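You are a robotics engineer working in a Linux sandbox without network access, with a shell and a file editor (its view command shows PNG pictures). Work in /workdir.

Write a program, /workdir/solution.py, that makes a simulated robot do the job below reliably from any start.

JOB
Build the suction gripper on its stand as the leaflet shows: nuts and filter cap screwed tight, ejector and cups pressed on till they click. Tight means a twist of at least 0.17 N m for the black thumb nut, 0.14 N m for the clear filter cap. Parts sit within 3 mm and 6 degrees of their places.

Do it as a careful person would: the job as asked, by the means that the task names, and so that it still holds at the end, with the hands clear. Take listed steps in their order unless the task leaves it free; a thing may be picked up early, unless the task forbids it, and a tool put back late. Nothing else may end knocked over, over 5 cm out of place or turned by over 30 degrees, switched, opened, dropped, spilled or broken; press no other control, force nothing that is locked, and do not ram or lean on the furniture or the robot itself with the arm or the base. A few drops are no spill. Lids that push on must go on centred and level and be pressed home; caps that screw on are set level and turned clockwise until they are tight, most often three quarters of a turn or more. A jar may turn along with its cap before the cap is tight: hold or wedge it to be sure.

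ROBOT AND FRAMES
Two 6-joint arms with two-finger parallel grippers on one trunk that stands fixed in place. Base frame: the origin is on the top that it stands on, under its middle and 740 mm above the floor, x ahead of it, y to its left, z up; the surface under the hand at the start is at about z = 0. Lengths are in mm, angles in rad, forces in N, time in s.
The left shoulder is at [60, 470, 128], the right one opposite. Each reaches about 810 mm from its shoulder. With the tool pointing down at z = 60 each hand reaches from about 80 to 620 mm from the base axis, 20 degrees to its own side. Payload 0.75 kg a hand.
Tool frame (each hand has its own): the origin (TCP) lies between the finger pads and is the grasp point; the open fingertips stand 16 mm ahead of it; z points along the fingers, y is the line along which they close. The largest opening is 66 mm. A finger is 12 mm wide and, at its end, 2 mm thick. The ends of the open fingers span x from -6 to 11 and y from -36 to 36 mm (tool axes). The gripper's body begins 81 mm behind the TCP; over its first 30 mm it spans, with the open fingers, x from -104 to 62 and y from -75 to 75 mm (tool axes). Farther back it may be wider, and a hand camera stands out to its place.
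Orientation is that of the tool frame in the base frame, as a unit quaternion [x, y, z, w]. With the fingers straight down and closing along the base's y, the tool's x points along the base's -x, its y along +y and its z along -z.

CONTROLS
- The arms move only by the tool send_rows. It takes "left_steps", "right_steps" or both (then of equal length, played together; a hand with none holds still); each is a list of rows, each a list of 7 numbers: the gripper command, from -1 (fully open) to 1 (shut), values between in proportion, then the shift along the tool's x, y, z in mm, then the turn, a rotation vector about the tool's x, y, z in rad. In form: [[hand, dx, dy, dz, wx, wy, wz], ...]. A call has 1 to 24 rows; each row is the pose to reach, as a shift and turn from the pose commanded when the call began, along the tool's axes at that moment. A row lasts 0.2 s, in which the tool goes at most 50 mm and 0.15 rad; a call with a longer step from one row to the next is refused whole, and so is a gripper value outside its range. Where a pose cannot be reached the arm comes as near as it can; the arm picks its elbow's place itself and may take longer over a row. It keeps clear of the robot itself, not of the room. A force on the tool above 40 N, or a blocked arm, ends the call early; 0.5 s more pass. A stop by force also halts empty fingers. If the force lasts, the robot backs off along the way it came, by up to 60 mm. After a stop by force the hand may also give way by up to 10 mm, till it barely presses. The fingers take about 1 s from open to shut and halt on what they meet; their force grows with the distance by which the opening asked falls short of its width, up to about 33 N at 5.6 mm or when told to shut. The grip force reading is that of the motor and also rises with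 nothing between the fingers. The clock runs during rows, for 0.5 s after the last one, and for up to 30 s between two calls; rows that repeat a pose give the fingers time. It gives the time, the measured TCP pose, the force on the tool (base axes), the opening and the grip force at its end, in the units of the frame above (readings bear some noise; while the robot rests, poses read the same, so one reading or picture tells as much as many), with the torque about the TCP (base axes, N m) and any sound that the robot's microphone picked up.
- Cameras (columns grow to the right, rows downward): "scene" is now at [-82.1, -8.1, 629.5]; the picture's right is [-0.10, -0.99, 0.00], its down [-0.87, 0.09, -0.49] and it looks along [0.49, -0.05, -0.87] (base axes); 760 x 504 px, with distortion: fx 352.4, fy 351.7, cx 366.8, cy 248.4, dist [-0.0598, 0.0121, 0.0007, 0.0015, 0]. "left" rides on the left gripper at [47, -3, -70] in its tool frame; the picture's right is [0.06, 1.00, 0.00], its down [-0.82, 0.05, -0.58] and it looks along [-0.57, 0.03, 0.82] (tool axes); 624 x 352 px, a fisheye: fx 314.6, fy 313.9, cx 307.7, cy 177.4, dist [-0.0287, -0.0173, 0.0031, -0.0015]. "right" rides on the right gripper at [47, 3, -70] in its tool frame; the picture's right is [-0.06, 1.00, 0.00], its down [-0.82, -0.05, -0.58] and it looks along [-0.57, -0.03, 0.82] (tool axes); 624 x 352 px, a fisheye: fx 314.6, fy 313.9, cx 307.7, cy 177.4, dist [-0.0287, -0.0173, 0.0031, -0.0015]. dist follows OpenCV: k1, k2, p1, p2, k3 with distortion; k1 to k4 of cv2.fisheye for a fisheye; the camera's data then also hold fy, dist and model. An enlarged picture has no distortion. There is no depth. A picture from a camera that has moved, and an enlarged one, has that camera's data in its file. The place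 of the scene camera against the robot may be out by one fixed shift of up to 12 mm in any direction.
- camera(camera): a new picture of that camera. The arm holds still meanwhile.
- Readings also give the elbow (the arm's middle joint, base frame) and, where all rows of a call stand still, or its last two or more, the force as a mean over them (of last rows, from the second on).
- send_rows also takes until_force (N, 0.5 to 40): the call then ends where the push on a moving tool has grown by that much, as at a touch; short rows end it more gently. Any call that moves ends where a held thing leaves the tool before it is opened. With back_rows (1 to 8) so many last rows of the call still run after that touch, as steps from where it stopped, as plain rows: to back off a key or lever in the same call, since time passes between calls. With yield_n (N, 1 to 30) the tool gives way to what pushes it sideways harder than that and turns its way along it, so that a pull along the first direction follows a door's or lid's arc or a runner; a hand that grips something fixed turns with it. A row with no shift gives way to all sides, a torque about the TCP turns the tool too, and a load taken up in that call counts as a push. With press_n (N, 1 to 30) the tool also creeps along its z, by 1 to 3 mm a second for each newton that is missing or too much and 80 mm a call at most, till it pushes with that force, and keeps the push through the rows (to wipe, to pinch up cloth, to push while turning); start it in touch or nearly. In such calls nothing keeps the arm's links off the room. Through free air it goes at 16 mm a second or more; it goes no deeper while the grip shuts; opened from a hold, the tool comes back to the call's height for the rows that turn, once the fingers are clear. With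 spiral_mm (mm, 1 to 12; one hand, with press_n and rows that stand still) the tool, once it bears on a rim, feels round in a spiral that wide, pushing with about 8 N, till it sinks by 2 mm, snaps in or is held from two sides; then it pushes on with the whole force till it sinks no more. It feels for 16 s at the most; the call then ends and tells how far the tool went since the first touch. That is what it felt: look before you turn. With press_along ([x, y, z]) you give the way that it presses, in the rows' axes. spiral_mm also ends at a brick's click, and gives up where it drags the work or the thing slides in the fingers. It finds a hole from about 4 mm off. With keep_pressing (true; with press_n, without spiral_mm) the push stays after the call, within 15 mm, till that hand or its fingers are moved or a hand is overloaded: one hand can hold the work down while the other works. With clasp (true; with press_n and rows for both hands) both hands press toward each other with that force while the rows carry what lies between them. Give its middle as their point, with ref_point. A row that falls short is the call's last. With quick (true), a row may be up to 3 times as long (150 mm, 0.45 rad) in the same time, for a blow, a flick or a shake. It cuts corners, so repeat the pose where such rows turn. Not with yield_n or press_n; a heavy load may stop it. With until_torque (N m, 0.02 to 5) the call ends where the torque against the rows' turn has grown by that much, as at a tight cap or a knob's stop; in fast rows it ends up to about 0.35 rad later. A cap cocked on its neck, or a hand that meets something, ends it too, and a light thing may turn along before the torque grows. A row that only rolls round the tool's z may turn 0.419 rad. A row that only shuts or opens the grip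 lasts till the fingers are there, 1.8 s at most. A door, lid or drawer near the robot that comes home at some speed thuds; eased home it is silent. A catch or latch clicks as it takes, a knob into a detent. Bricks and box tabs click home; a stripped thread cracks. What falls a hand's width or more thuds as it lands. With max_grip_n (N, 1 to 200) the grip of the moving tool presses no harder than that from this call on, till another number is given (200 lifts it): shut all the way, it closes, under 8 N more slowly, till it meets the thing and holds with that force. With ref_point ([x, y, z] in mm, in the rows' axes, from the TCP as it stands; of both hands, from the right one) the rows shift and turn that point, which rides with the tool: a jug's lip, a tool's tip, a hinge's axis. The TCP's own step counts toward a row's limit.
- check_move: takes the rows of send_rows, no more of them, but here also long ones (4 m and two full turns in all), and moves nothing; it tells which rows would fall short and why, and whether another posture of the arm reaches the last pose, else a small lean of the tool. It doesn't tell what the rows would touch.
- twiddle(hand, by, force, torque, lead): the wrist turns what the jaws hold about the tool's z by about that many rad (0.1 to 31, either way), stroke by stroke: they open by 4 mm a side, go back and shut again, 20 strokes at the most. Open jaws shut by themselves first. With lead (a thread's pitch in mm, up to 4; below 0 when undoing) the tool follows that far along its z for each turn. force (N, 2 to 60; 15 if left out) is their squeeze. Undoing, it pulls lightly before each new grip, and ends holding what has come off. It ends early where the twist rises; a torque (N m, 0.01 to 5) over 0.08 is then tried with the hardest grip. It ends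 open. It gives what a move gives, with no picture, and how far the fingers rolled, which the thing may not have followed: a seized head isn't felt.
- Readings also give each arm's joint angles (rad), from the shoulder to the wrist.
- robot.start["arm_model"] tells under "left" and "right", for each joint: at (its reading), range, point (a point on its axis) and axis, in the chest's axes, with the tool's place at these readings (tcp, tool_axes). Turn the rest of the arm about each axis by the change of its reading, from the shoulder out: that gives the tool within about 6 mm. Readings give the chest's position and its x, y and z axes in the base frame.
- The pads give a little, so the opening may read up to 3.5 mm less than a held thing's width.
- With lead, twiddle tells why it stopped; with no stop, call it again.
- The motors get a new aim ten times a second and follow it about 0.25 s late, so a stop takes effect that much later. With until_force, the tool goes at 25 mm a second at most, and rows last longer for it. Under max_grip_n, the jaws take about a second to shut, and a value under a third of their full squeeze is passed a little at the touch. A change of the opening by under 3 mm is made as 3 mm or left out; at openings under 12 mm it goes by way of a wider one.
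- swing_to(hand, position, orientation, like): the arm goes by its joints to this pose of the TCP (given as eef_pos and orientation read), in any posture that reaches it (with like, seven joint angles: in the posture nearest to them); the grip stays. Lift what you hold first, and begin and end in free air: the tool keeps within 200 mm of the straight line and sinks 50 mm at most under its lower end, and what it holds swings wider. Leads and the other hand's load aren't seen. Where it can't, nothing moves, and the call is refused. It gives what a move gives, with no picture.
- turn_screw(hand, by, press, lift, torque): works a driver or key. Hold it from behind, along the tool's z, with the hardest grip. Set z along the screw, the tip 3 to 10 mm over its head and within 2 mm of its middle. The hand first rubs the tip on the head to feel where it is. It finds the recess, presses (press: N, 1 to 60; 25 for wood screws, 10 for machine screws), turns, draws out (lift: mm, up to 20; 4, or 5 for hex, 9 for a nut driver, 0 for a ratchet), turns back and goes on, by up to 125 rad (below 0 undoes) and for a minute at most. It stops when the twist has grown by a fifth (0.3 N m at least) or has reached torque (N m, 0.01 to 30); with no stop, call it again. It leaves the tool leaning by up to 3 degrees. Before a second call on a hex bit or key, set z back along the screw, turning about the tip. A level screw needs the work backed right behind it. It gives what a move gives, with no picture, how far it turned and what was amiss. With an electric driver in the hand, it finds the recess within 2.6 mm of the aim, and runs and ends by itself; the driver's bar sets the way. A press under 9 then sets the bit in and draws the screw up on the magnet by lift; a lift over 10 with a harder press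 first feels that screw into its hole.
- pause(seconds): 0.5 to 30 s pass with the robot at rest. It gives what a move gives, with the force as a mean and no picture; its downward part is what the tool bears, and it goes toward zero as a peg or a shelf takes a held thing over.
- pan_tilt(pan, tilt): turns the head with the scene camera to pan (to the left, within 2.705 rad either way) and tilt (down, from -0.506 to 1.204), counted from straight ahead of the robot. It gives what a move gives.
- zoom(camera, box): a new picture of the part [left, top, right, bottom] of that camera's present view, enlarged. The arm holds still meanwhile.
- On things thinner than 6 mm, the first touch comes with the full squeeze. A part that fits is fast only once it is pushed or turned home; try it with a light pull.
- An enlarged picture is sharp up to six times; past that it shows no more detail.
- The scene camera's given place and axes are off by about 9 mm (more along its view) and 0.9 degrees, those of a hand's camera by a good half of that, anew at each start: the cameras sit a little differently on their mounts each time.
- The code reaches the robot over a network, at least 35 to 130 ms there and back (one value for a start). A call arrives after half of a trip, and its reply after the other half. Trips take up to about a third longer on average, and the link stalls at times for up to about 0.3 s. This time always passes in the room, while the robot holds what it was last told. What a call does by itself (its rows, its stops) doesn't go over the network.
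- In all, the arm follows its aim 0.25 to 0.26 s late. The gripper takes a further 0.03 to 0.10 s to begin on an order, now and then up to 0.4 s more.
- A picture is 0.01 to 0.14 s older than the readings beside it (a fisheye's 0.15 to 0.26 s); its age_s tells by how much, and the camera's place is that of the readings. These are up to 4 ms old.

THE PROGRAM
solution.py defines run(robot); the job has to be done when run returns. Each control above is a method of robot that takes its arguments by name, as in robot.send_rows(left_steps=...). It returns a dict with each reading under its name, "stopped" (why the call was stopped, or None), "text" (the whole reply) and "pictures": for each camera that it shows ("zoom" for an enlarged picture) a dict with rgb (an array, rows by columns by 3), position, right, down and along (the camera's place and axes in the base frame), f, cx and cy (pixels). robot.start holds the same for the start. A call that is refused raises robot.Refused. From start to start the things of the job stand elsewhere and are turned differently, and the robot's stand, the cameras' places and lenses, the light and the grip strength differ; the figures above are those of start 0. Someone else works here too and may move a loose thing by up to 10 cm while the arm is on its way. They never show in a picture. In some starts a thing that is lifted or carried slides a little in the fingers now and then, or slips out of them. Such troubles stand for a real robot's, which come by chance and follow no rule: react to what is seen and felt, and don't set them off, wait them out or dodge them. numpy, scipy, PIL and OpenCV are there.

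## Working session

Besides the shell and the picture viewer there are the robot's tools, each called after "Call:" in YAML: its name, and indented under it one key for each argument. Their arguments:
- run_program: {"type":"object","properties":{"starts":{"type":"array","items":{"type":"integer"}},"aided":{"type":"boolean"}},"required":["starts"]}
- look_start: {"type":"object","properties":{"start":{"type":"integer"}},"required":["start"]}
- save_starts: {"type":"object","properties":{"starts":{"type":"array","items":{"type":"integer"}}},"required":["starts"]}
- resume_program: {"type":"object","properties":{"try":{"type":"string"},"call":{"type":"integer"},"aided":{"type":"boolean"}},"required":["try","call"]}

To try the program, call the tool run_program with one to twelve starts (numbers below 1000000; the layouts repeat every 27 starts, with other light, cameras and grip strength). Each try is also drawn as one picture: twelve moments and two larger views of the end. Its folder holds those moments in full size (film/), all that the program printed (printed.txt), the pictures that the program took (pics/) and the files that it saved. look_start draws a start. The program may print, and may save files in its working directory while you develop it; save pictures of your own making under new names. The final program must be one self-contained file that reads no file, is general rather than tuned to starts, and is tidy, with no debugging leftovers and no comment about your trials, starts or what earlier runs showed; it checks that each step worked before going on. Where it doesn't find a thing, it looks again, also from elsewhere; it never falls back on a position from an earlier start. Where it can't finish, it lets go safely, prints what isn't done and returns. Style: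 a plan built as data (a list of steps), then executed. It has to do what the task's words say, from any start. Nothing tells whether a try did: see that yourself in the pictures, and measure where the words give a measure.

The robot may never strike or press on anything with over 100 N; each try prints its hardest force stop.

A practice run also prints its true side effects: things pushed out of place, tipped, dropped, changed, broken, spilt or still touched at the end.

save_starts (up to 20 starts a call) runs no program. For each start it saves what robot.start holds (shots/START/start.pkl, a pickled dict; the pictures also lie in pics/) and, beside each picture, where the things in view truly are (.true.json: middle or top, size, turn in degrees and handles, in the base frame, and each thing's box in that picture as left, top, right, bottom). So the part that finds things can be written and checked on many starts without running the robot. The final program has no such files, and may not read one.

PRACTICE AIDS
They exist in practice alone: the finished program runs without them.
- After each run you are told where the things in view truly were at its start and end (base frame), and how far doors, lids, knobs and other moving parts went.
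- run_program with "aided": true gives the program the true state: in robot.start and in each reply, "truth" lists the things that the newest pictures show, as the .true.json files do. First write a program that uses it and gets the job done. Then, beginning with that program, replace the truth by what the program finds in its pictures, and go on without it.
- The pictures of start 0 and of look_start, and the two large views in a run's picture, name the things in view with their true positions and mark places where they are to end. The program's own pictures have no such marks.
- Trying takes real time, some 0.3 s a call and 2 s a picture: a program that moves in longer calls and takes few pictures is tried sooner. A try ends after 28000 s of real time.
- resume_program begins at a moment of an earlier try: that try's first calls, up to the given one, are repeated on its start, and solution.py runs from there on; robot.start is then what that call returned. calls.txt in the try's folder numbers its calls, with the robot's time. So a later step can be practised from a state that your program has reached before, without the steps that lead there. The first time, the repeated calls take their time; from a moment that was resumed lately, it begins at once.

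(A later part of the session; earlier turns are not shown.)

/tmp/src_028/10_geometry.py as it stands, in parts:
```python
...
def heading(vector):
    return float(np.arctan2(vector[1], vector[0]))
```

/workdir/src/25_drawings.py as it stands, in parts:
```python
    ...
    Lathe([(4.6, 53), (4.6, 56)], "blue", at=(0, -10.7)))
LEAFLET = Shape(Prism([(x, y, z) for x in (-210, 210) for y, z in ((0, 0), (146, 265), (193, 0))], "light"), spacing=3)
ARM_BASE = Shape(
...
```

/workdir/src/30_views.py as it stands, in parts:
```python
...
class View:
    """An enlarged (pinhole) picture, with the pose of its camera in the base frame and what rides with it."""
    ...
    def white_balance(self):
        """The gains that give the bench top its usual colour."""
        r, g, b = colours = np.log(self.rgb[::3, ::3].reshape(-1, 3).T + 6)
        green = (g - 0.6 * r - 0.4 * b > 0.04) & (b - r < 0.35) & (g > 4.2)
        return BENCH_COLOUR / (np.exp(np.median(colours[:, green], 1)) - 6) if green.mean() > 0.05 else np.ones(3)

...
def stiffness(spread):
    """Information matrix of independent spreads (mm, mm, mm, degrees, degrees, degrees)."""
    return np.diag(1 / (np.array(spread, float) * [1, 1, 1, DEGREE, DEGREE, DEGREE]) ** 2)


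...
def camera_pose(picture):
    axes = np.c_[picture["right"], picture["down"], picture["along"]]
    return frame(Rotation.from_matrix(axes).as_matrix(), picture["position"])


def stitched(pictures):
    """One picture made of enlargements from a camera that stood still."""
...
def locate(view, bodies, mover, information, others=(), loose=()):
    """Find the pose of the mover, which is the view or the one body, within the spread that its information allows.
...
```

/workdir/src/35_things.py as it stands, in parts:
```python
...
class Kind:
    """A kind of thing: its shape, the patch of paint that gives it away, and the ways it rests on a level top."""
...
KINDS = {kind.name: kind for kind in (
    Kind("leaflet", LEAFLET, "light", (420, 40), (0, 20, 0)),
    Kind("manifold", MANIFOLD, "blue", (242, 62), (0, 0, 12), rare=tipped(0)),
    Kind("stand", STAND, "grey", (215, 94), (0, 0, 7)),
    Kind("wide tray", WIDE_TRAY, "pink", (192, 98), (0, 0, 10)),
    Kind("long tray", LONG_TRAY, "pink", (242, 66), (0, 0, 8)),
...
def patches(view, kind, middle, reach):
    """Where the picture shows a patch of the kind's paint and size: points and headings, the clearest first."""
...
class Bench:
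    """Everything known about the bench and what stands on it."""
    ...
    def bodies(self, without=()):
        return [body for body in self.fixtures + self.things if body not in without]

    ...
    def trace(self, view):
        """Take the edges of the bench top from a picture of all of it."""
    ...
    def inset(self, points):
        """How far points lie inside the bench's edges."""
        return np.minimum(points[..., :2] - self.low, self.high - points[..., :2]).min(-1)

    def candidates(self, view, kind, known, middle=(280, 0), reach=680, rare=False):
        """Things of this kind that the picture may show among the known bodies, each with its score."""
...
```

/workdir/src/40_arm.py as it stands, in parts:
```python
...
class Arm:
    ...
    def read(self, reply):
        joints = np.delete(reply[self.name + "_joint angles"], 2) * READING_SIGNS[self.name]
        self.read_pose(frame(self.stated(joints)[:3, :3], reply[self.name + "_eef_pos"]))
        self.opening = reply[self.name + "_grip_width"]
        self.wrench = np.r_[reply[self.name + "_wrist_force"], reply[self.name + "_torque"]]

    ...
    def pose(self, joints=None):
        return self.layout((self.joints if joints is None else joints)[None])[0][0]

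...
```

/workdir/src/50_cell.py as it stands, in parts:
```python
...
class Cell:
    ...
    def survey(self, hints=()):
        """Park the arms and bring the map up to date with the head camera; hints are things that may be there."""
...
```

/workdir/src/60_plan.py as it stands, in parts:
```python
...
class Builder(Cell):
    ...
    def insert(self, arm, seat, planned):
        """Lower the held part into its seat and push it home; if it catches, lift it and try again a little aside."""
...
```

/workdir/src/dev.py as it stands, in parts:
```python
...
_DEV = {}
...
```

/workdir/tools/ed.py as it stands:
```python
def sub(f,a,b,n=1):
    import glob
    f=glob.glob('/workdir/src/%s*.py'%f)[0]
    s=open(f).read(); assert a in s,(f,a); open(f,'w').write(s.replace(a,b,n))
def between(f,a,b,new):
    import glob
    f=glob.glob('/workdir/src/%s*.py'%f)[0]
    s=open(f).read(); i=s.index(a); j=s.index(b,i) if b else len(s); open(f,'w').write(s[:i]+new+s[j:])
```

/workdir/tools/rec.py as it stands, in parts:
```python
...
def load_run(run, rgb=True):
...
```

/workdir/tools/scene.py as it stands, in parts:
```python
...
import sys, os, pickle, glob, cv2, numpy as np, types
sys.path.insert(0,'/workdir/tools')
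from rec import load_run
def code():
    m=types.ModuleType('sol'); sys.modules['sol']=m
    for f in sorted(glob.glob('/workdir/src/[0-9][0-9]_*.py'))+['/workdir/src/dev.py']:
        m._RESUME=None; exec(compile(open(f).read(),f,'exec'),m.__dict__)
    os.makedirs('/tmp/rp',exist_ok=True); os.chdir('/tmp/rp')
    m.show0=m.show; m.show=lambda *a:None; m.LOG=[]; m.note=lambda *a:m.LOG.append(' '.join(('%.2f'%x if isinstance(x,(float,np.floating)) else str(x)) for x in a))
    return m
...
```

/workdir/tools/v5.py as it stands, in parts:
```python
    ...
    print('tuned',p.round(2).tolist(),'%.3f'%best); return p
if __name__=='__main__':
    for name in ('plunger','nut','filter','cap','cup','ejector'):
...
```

View /tmp/a.png

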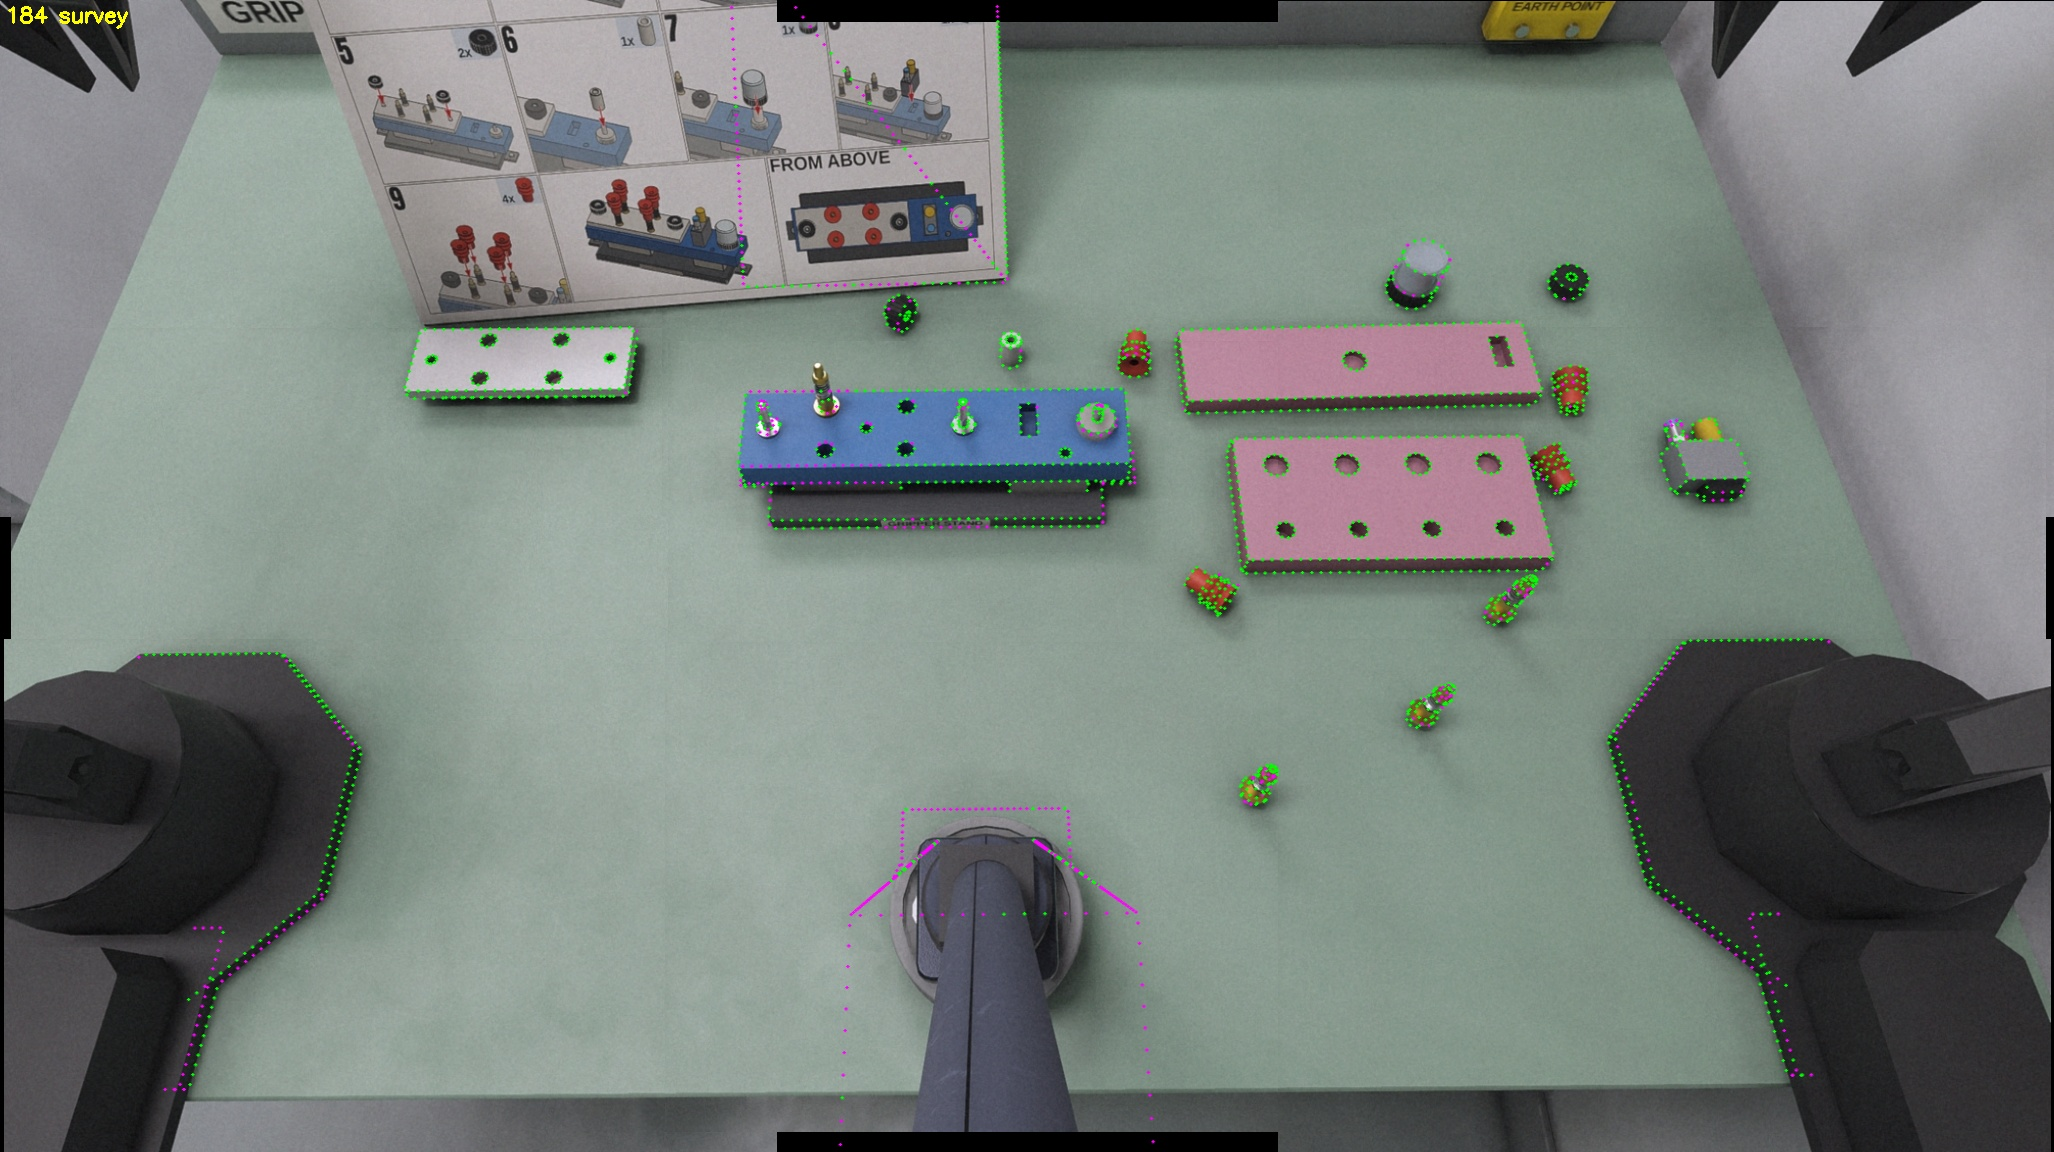

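```bash
cd /workdir; for r in runs/03[01]_start*; do echo "$r $(grep -o "('leaflet', [^)]*)" $r/log.txt | sed -E "s/\('leaflet', //; s/\.0//g; s/, 133\]\)//; s/, \[/@/; s/ //g" | head -5 | tr '\n' ' ')"; done; ls shots; sed -n 1,149p src/30_views.py
```

```text
runs/030_start28 0.55@522,159,132]) 
runs/030_start32 0.88@576,56 0.88@576,56 0.88@576,56 0.88@576,56 0.88@576,56 
runs/031_start27 0.83@561,81 
runs/031_start29 0.71@514,166,132]) 
runs/031_start30 0.83@520,101 0.83@520,101 0.83@520,101 0.83@520,101 0.83@520,101 
runs/031_start31 0.79@476,134 
runs/031_start33 0.74@532,187 
runs/031_start34 0.57@571,72,132]) 0.58@571,72,132]) 0.58@571,72,132]) 0.58@571,72,132]) 0.58@571,72 
runs/031_start35 0.79@560,78 0.79@560,78 0.64@570,80 0.65@596,85 0.65@596,85 
runs/031_start36 0.73@514,95 
runs/031_start37 0.81@559,132 
runs/031_start38 0.89@584,119,132]) 0.89@584,119,132]) 0.89@584,119,132]) 
runs/031_start39 0.78@557,108 
runs/031_start40 0.48@661,78 0.5@663,78,132]) 0.49@663,78 0.48@655,78 0.47@660,78 
0
1
10
11
12
13
2
3
4
5
6
7
8
9
# ---------------------------------------------------------------- pictures and model fitting

BENCH_COLOUR = np.array([135.0, 152.0, 141.0])
FAINTEST_EDGE = 0.09
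DRAWS = np.vstack([np.zeros(6), np.random.default_rng(0).normal(size=(3000, 6))])


def neutral(warm, cool):
    return [(0.055 + 0.6 * warm + 0.4 * cool) / 0.06, (0.13 - warm) / 0.1, (cool + 0.2) / 0.1, (0.25 - cool) / 0.1]


# Each test takes log(red / green), log(blue / green) and the log of the brightness against the bench's.
PAINT_TESTS = {
    "red": lambda warm, cool, level: [(warm - 2 * cool - 0.6) / 0.35, (warm - 0.42) / 0.2],
    "yellow": lambda warm, cool, level: [(-0.33 - cool) / 0.25, (0.45 - warm) / 0.2, (warm + 0.08) / 0.1],
    "blue": lambda warm, cool, level: [(cool - warm - 0.4) / 0.3],
    "pink": lambda warm, cool, level: [(warm - 0.12) / 0.12, (cool + 0.02) / 0.06, (0.65 - warm) / 0.2],
    "dark": lambda warm, cool, level: [(-0.66 - level) / 0.4, (0.2 - np.abs(warm)) / 0.15, (0.2 - np.abs(cool)) / 0.15],
    "light": lambda warm, cool, level: [(level + 0.2) / 0.3, *neutral(warm, cool)],
    "grey": lambda warm, cool, level: neutral(warm, cool),
    "bench": lambda warm, cool, level: [-neutral(warm, cool)[0], (0.08 - cool) / 0.1, (cool + 0.3) / 0.1],
}


class View:
    """An enlarged (pinhole) picture, with the pose of its camera in the base frame and what rides with it."""

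    def __init__(self, picture, pose, balance=(1.0, 1.0, 1.0)):
        self.rgb = picture["rgb"].astype(np.float32) * np.float32(balance)
        self.f, self.centre = picture["f"], np.array([picture["cx"], picture["cy"]])
        self.size = np.array(self.rgb.shape[1::-1])
        self.pose, self.riders = pose, []
        self.tone = cv2.GaussianBlur(np.sqrt(self.rgb + 4), (0, 0), 0.8)
        self.maps = {}

    @property
    def covers(self):
        return [Body(rider.shape, self.pose @ rider.pose) for rider in self.riders]

    def white_balance(self):
        """The gains that give the bench top its usual colour."""
        r, g, b = colours = np.log(self.rgb[::3, ::3].reshape(-1, 3).T + 6)
        green = (g - 0.6 * r - 0.4 * b > 0.04) & (b - r < 0.35) & (g > 4.2)
        return BENCH_COLOUR / (np.exp(np.median(colours[:, green], 1)) - 6) if green.mean() > 0.05 else np.ones(3)

    def project(self, points):
        local = apply(inverse(self.pose), points)
        return local[..., :2] / np.maximum(local[..., 2:], 1e-3) * self.f + self.centre

    def rays(self, pixels):
        flat = (np.asarray(pixels, float) - self.centre) / self.f
        return np.concatenate([flat, np.ones_like(flat[..., :1])], -1) @ self.pose[:3, :3].T

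    def on_level(self, pixels, z):
        rays = self.rays(pixels)
        return self.pose[:3, 3] + rays * (z - self.pose[2, 3]) / np.minimum(rays[..., 2:], -1e-3)

    def scale(self, point):
        """Pixels per mm at this point."""
        return self.f / max(apply(inverse(self.pose), point)[2], 20.0)

    def holds(self, pixels, margin=3):
        return ((pixels > margin) & (pixels < self.size - 1 - margin)).all(-1)

    def behind(self, points, body, depth=0.0):
        """Which points the body hides, if they lay deeper by so much along their lines of sight."""
        back, eye = inverse(body.pose), self.pose[:3, 3]
        return body.shape.hides(apply(back, points + depth * unit(points - eye)), apply(back, eye))

    def share_seen(self, body, others):
        """How much of the body lies in the picture, with nothing known in front of it."""
        points = apply(body.pose, body.shape.dots)
        seen = self.holds(self.project(points))
        for other in (*others, *self.covers):
            if other is not body and seen.any():
                seen &= ~self.behind(points, other, -2.0)
        return seen.mean()

    def paint(self, name):
        """How much each pixel looks like this paint, from 0 to 1."""
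        if "colour" not in self.maps:
            r, g, b = cv2.split(np.log(cv2.GaussianBlur(self.rgb, (0, 0), 1.0) + 6))
            self.maps["colour"] = r - g, b - g, (r + g + b) / 3 - np.log(BENCH_COLOUR.mean() + 6)
        if name not in self.maps:
            self.maps[name] = np.clip(np.minimum.reduce(PAINT_TESTS[name](*self.maps["colour"])) + 0.5, 0, 1)
        return self.maps[name]

    def grain(self, blur):
        """The direction (as a doubled angle) and clarity of the edges round each pixel."""
        blur = 1.5 ** round(np.log(max(blur, 1)) / np.log(1.5))
        if "grain" not in self.maps:
            gx, gy = (cv2.Sobel(self.tone, cv2.CV_32F, a, 1 - a, scale=1 / 8) for a in (1, 0))
            xx, yy, xy = (cv2.transform(a * b, np.ones((1, 3))) for a, b in ((gx, gx), (gy, gy), (gx, gy)))
            self.maps["grain"] = np.dstack([xx - yy, 2 * xy]) / (xx + yy + 0.15 ** 2)[..., None]
        if blur not in self.maps:
            self.maps[blur] = cv2.GaussianBlur(self.maps["grain"], (0, 0), blur) * max(1, blur / 2)
        return self.maps[blur]

    def edges(self, body, others=(), step=6.0):
        """The body's edges that this view should show: local points, pixels, outward normals, paints."""
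        local_eye = apply(inverse(body.pose), self.pose[:3, 3])
        spacing = max(step / self.scale(body.middle), body.shape.radius / 90)
        points, tangents, outs, paints = body.shape.edges(local_eye, spacing)
        world = apply(body.pose, points)
        pixels = self.project(world)
        keep = np.flatnonzero(self.holds(pixels))
        keep = keep[~body.shape.hides((points + 0.25 * outs)[keep], local_eye)]
        lifted = apply(body.pose, points + 0.25 * outs)
        for other in (*others, *self.covers):
            if other is not body and len(keep):
                keep = keep[~self.behind(lifted[keep], other)]
        along = self.project(world[keep] + 0.1 * tangents[keep] @ body.pose[:3, :3].T) - pixels[keep]
        normals = unit(along[:, ::-1] * [1, -1])
        outward = ((self.project(lifted[keep]) - pixels[keep]) * normals).sum(1)
        return points[keep], pixels[keep], normals * np.where(outward < 0, -1, 1)[:, None], paints[keep]

    def sample(self, image, pixels):
        return cv2.remap(image, pixels.astype(np.float32), None, cv2.INTER_LINEAR, borderMode=cv2.BORDER_REPLICATE)

    def steps_across(self, pixels, normals, reach):
        """The three clearest steps in tone along each normal: their offsets and strengths."""
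        offsets = np.arange(-reach - 2, reach + 3.0)
        line = pixels[:, None] + offsets[:, None] * normals[:, None]
        aside = (normals[:, ::-1] * [1, -1])[:, None] * 1.3
        tones = sum(self.sample(self.tone, line + k * aside) for k in (-1, 0, 1)) / 3
        slope = np.linalg.norm(tones[:, 2:] - tones[:, :-2], axis=2) / 2
        before, middle, after = slope[:, :-2], slope[:, 1:-1], slope[:, 2:]
        peaks = np.where((middle >= before) & (middle > after), middle, 0)
        place = offsets[2:-2] + 0.5 * (before - after) / np.minimum(before - 2 * middle + after, -1e-6)
        best = np.argsort(-peaks, 1)[:, :3]
        strength = np.take_along_axis(peaks, best, 1)
        strength[(strength < FAINTEST_EDGE) | (strength < 0.25 * strength[:, :1])] = 0
        return np.take_along_axis(place, best, 1), strength


class Sketch:
    """The edges that one picture shows of a body, pinned to its shape, by which it can be followed."""

    def __init__(self, view, body):
        points, pixels, normals, _ = view.edges(body, step=3.0)
        places, strengths = view.steps_across(pixels, normals, 3) if len(points) else np.zeros((2, 0, 1))
        relative, clear = inverse(view.pose) @ body.pose, strengths[:, 0] > 0.2
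        outs, tangents = (np.c_[flat, 0 * points[:, 0]] @ relative[:3, :3] for flat in (normals, normals[:, ::-1] * [1, -1]))
        points = points + outs * places[:, :1] * apply(relative, points)[:, 2:] / view.f
        self.marks = points[clear], tangents[clear], outs[clear], np.zeros(clear.sum(), int)
        self.middle, self.radius = body.shape.middle, body.shape.radius
        self.score = max(score(view, Body(self, body.pose)), 0.2)

    def edges(self, eye, step):
```

```bash
cd /workdir; cat > /tmp/lf.py <<'E'
import cv2,glob,numpy as np
T=[]
for r in sorted(glob.glob('/workdir/runs/03[01]_start*')):
    f=sorted(glob.glob(r+'/dbg/*survey.jpg'))[0]; im=cv2.imread(f)[:480,150:1500]
    im=cv2.resize(im,(675,240),interpolation=cv2.INTER_AREA); cv2.putText(im,r[-7:],(5,230),0,0.7,(0,255,255),2); T.append(im)
while len(T)%3: T.append(0*T[0])
cv2.imwrite('/tmp/a.png',np.vstack([np.hstack(T[i:i+3]) for i in range(0,len(T),3)]))
E
python3 /tmp/lf.py
```

```text
(no output)
```

View /tmp/a.png

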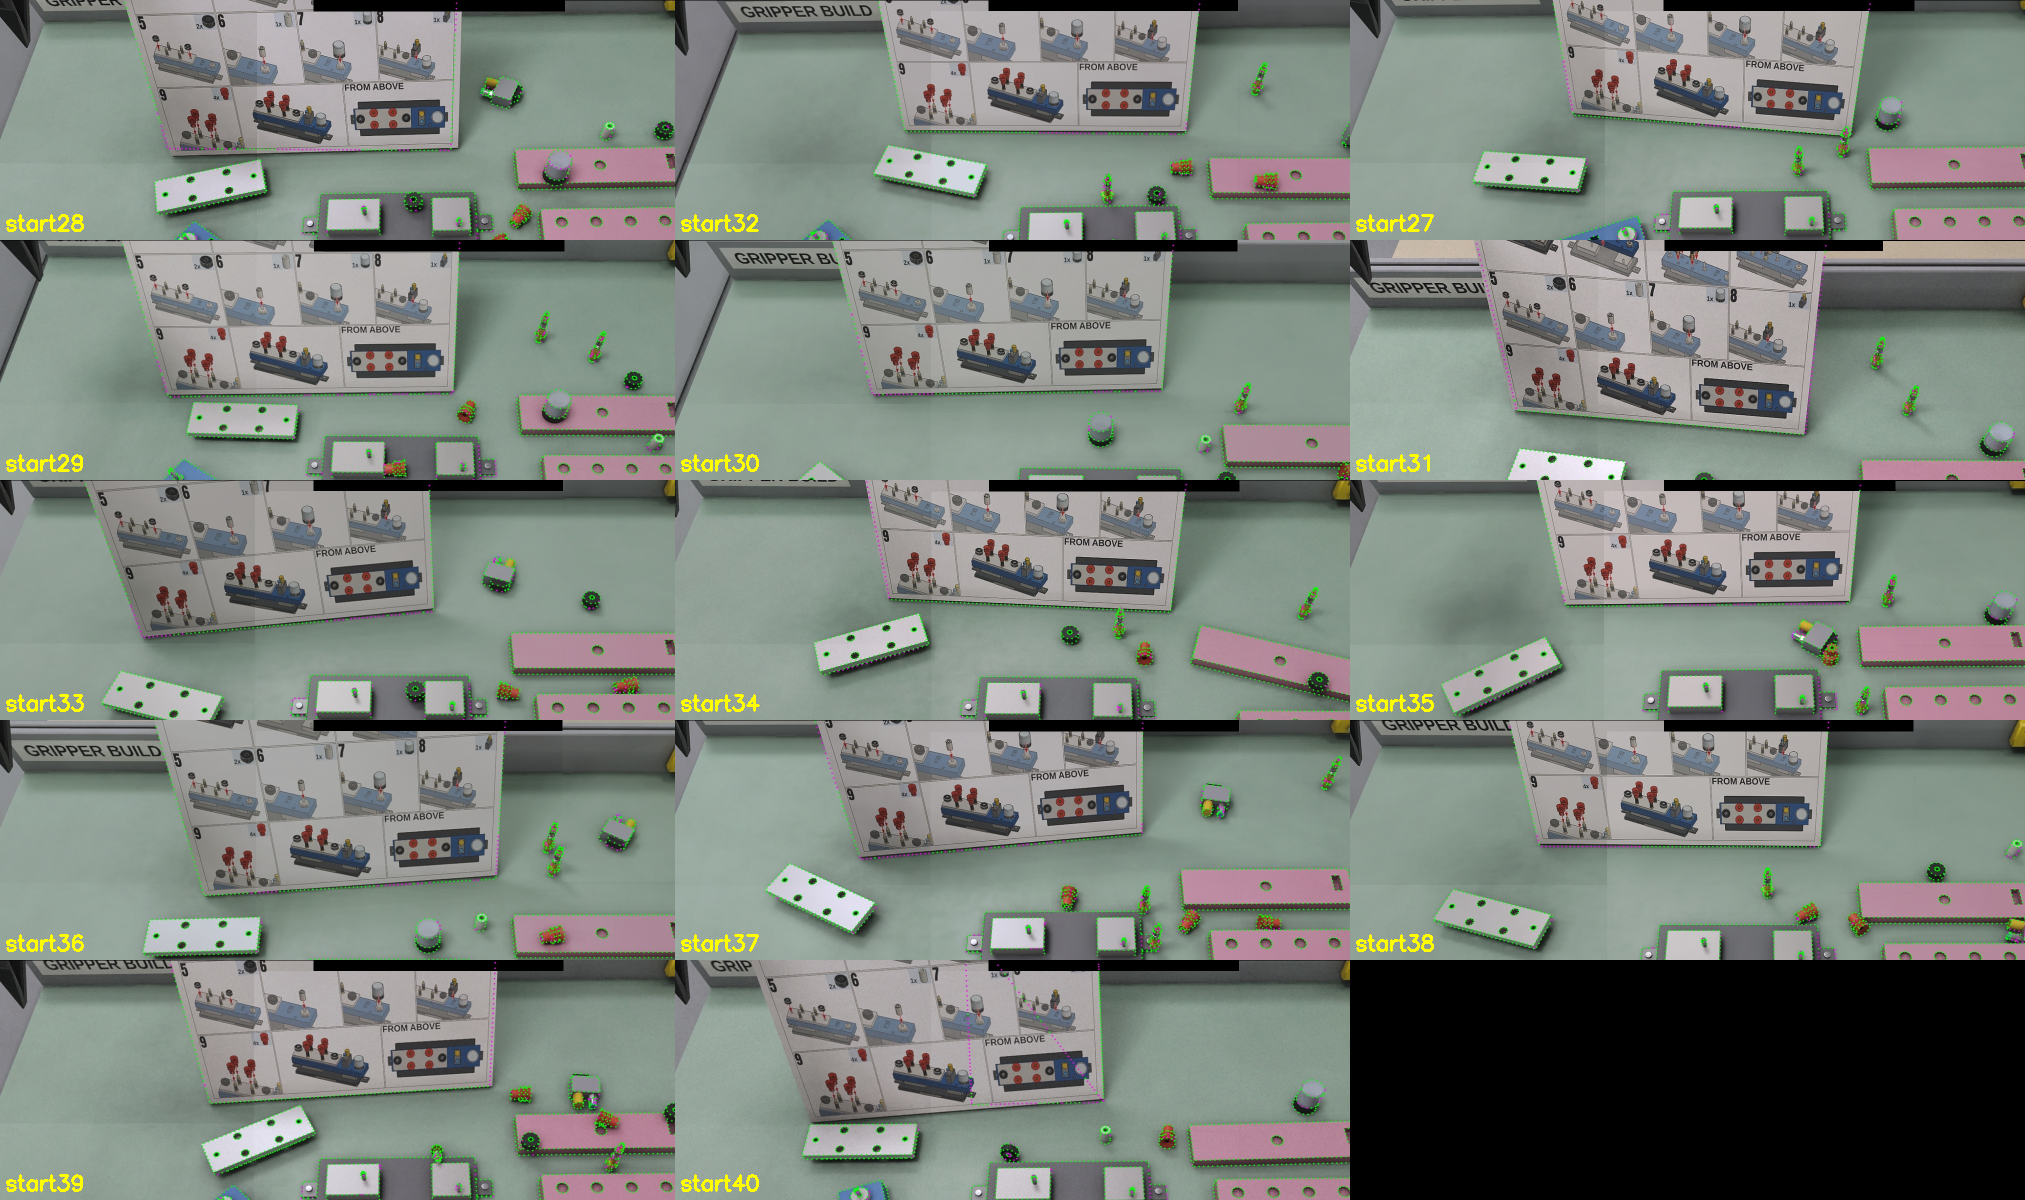

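```bash
cd /workdir; cat tools/rec.py; ls runs | tr '\n' ' '; cat > tools/lf.py <<'E'
import sys,glob,time; sys.path.insert(0,'/workdir/tools')
from scene import *
m=code()
def first_head(run):
    start,calls=load_run(run,False); pics=[]
    for c in calls:
        if c[1]=='zoom' and c[2].get('camera')=='scene':
            p=dict(c[3]['pictures']['zoom']); p['rgb']=cv2.imread(p['file'])[:,:,::-1]; pics.append(p)
            if len(pics)==9: break
    return m.stitched(pics)
if __name__=='__main__':
  for run in sys.argv[1:]:
    pic=first_head(run); B=m.Bench(); bal=m.View(pic,np.eye(4)).white_balance(); v=m.View(pic,m.camera_pose(pic),bal)
    m.locate(v,B.fixtures[:2],v,m.stiffness((11,11,14,.7,.7,.7))); B.trace(v)
    k=m.KINDS['leaflet']
    for paint in ('light','grey'):
        k.paint=paint
        P=m.patches(v,k,(280,0),680)
        C=B.candidates(v,k,B.bodies())
        print(run,paint,[(p.round().astype(int)[:2].tolist(),round(np.degrees(y))) for p,y in P[:3]],[(round(c.score,2),c.pose[:2,3].round().astype(int).tolist(),round(np.degrees(m.heading(c.pose[:3,0])))) for c in C])
E
python3 tools/lf.py 031_start40 030_start28 031_start34 031_start29
```

```text
# loads a run's records, with pictures
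import pickle, glob, json, os, cv2, numpy as np
def load_run(run, rgb=True):
    d=f'/workdir/runs/{run}'; f=open(d+'/rec.pkl','rb'); start=pickle.load(f); calls=[]
    while True:
        try: calls.append(pickle.load(f))
        except Exception: break
    files=sorted((x for x in glob.glob(d+'/pics/*.png') if not os.path.basename(x).startswith('000')),key=lambda x:int(os.path.basename(x).split('_')[0]))
    if 'zoom' in start['pictures']: files=files[1:]
    k=0
    for n,name,kw,r in calls:
        for key,p in r['pictures'].items():
            if k<len(files):
                p['file']=files[k]
                if rgb: p['rgb']=cv2.imread(files[k])[:,:,::-1]
            k+=1
    return start,calls
def truth(s):
    t=[]
    for c in ('scene','left','right'): t+=json.load(open(f'/workdir/shots/{s%27}/pics/000_{c}.true.json'))['things']
    return list({(x['name'],tuple(x['centre'])):x for x in t}.values())
013_start0 013_start1 013_start11 013_start12 013_start13 013_start2 013_start3 013_start4 013_start5 013_start6 013_start8 013_start9 014_start0 014_start3 015_start0 016_start3 017_start3 018_start3 019_start3 020_start0 020_start3 020_start4 020_start5 021_start5 022_start5 023_start5 024_start5 025_start5 026_start5 027_start5 028_start5 030_start28 030_start32 031_start27 031_start29 031_start30 031_start31 031_start33 031_start34 031_start35 031_start36 031_start37 031_start38 031_start39 031_start40 032_start30 031_start40 light [([492, 640], 0), ([732, 376], 90), ([736, 464], 90)] [(0.32, [436, 175], -87), (0.39, [437, 136], -86), (0.35, [615, 499], -153), (0.44, [443, 77], -84), (0.41, [440, 191], -89), (0.34, [571, 476], -153), (0.49, [658, -18], 1), (0.4, [534, 191], -86)]
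031_start40 grey [([-96, -340], 90), ([-92, 148], 90), ([724, -212], 90)] [(0.79, [434, 189], -85)]
030_start28 light [([-116, 220], 90), ([-116, 224], 90), ([-116, 228], 90)] [(0.56, [419, 151], -89), (0.33, [490, -64], -3), (0.57, [423, 162], -92), (0.31, [421, 50], -93), (0.48, [626, -72], -4), (0.48, [625, -72], -4), (0.33, [551, -67], -3), (0.31, [722, 132], 82)]
030_start28 grey [([720, -208], 90), ([-116, 328], 90), ([-116, 256], 90)] [(0.69, [420, 151], -90)]
031_start34 light [([534, 658], 3), ([-104, 208], 90), ([-104, 212], 90)] [(0.56, [475, 77], -93), (0.59, [481, 77], -95)]
031_start34 grey [([-104, 288], 90), ([-104, 184], 90), ([-104, 244], 90)] [(0.74, [476, 76], -93)]
031_start29 light [([482, 659], 3), ([436, 144], 90), ([436, 164], 90)] [(0.71, [418, 164], -89)]
031_start29 grey [([-116, 64], 90), ([-116, 84], 90), ([-116, 16], 90)] [(0.71, [418, 164], -89)]
```

```bash
cd /workdir; python3 - <<'E'
exec(open('tools/ed.py').read())
sub('35','Kind("leaflet", LEAFLET, "light"','Kind("leaflet", LEAFLET, "grey"')
sub('25','(146, 265), (193, 0))], "light")','(146, 265), (193, 0))], "grey")')
E
sed -i "s/for paint in ('light','grey'):/for paint in ('grey',):/; s/\[(p.round().astype(int)\[:2\].tolist(),round(np.degrees(y))) for p,y in P\[:3\]\],//" tools/lf.py; python3 tools/lf.py $(cd runs; ls -d 03[01]* 020* ) 2>&1 | cut -c1-200
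```

```text
020_start0 grey [(0.72, [702, -49], -90)]
020_start3 grey [(0.93, [424, 97], -88)]
020_start4 grey [(0.72, [375, 148], -95)]
020_start5 grey [(0.78, [472, 54], -90)]
030_start28 grey [(0.78, [420, 151], -90)]
030_start32 grey [(0.95, [480, 58], -91)]
031_start27 grey [(0.73, [459, 94], -96)]
031_start29 grey [(0.87, [418, 164], -89)]
031_start30 grey [(0.9, [424, 97], -88)]
031_start31 grey [(0.76, [380, 144], -96)]
031_start33 grey [(0.92, [436, 176], -83)]
031_start34 grey [(0.81, [476, 76], -93)]
031_start35 grey [(0.99, [463, 77], -90)]
031_start36 grey [(0.66, [422, 82], -84)]
031_start37 grey [(0.72, [461, 118], -84)]
031_start38 grey [(0.94, [487, 119], -90)]
031_start39 grey [(0.83, [465, 96], -87)]
031_start40 grey [(0.82, [434, 189], -85)]
```

```bash
cd /workdir; cat > /tmp/l2.py <<'E'
import sys; sys.path.insert(0,'/workdir/tools')
from lf import *
T=[]
for run in ('020_start0','031_start36'):
    pic=first_head(run); B=m.Bench(); bal=m.View(pic,np.eye(4)).white_balance(); v=m.View(pic,m.camera_pose(pic),bal)
    m.locate(v,B.fixtures[:2],v,m.stiffness((11,11,14,.7,.7,.7))); B.trace(v); print(B.low,B.high)
    k=m.KINDS['leaflet']; C=B.candidates(v,k,B.bodies())
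    print([(p.round().astype(int)[:2].tolist(),round(np.degrees(y))) for p,y in m.patches(v,k,(280,0),680) if B.inset(p)>3][:20])
    m._DEV['robot']=types.SimpleNamespace(n=0); m.show0(v,C,'x'); im=cv2.imread('/tmp/rp/dbg/0000_x.jpg')
    g=cv2.cvtColor((v.paint('grey')*255).astype(np.uint8),cv2.COLOR_GRAY2BGR)
    T.append(cv2.resize(np.hstack([im,g]),(1600,450),interpolation=cv2.INTER_AREA))
cv2.imwrite('/tmp/a.png',np.vstack(T))
E
python3 /tmp/l2.py
```

```text
[ -84. -564.] [720. 640.]
[([708, -40], 90), ([490, 83], 84), ([708, 160], 90), ([492, 84], 81), ([492, 112], 81), ([711, -46], 93), ([709, -90], 93), ([709, 162], 87), ([489, 81], 87), ([707, 46], 87), ([58, 545], 21), ([485, 17], 87), ([709, 78], 87), ([498, 121], 78), ([710, -43], 87), ([494, 81], 78), ([708, 159], 93), ([712, -91], 87), ([54, 547], 24), ([710, -211], 87)]
[-104. -564.] [664. 636.]
[([441, 77], 96), ([443, 101], 93), ([444, 81], 93), ([598, 354], 21), ([599, 356], 24), ([444, 108], 90), ([442, 74], 99), ([500, 312], 24), ([501, 316], 21), ([599, 352], 18), ([88, 556], 21), ([448, 28], 90), ([569, -123], 174), ([-35, 509], 21), ([597, 364], 27), ([644, -131], 174), ([640, -130], 174), ([636, -130], 174), ([632, -130], 174), ([628, -129], 174)]
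```

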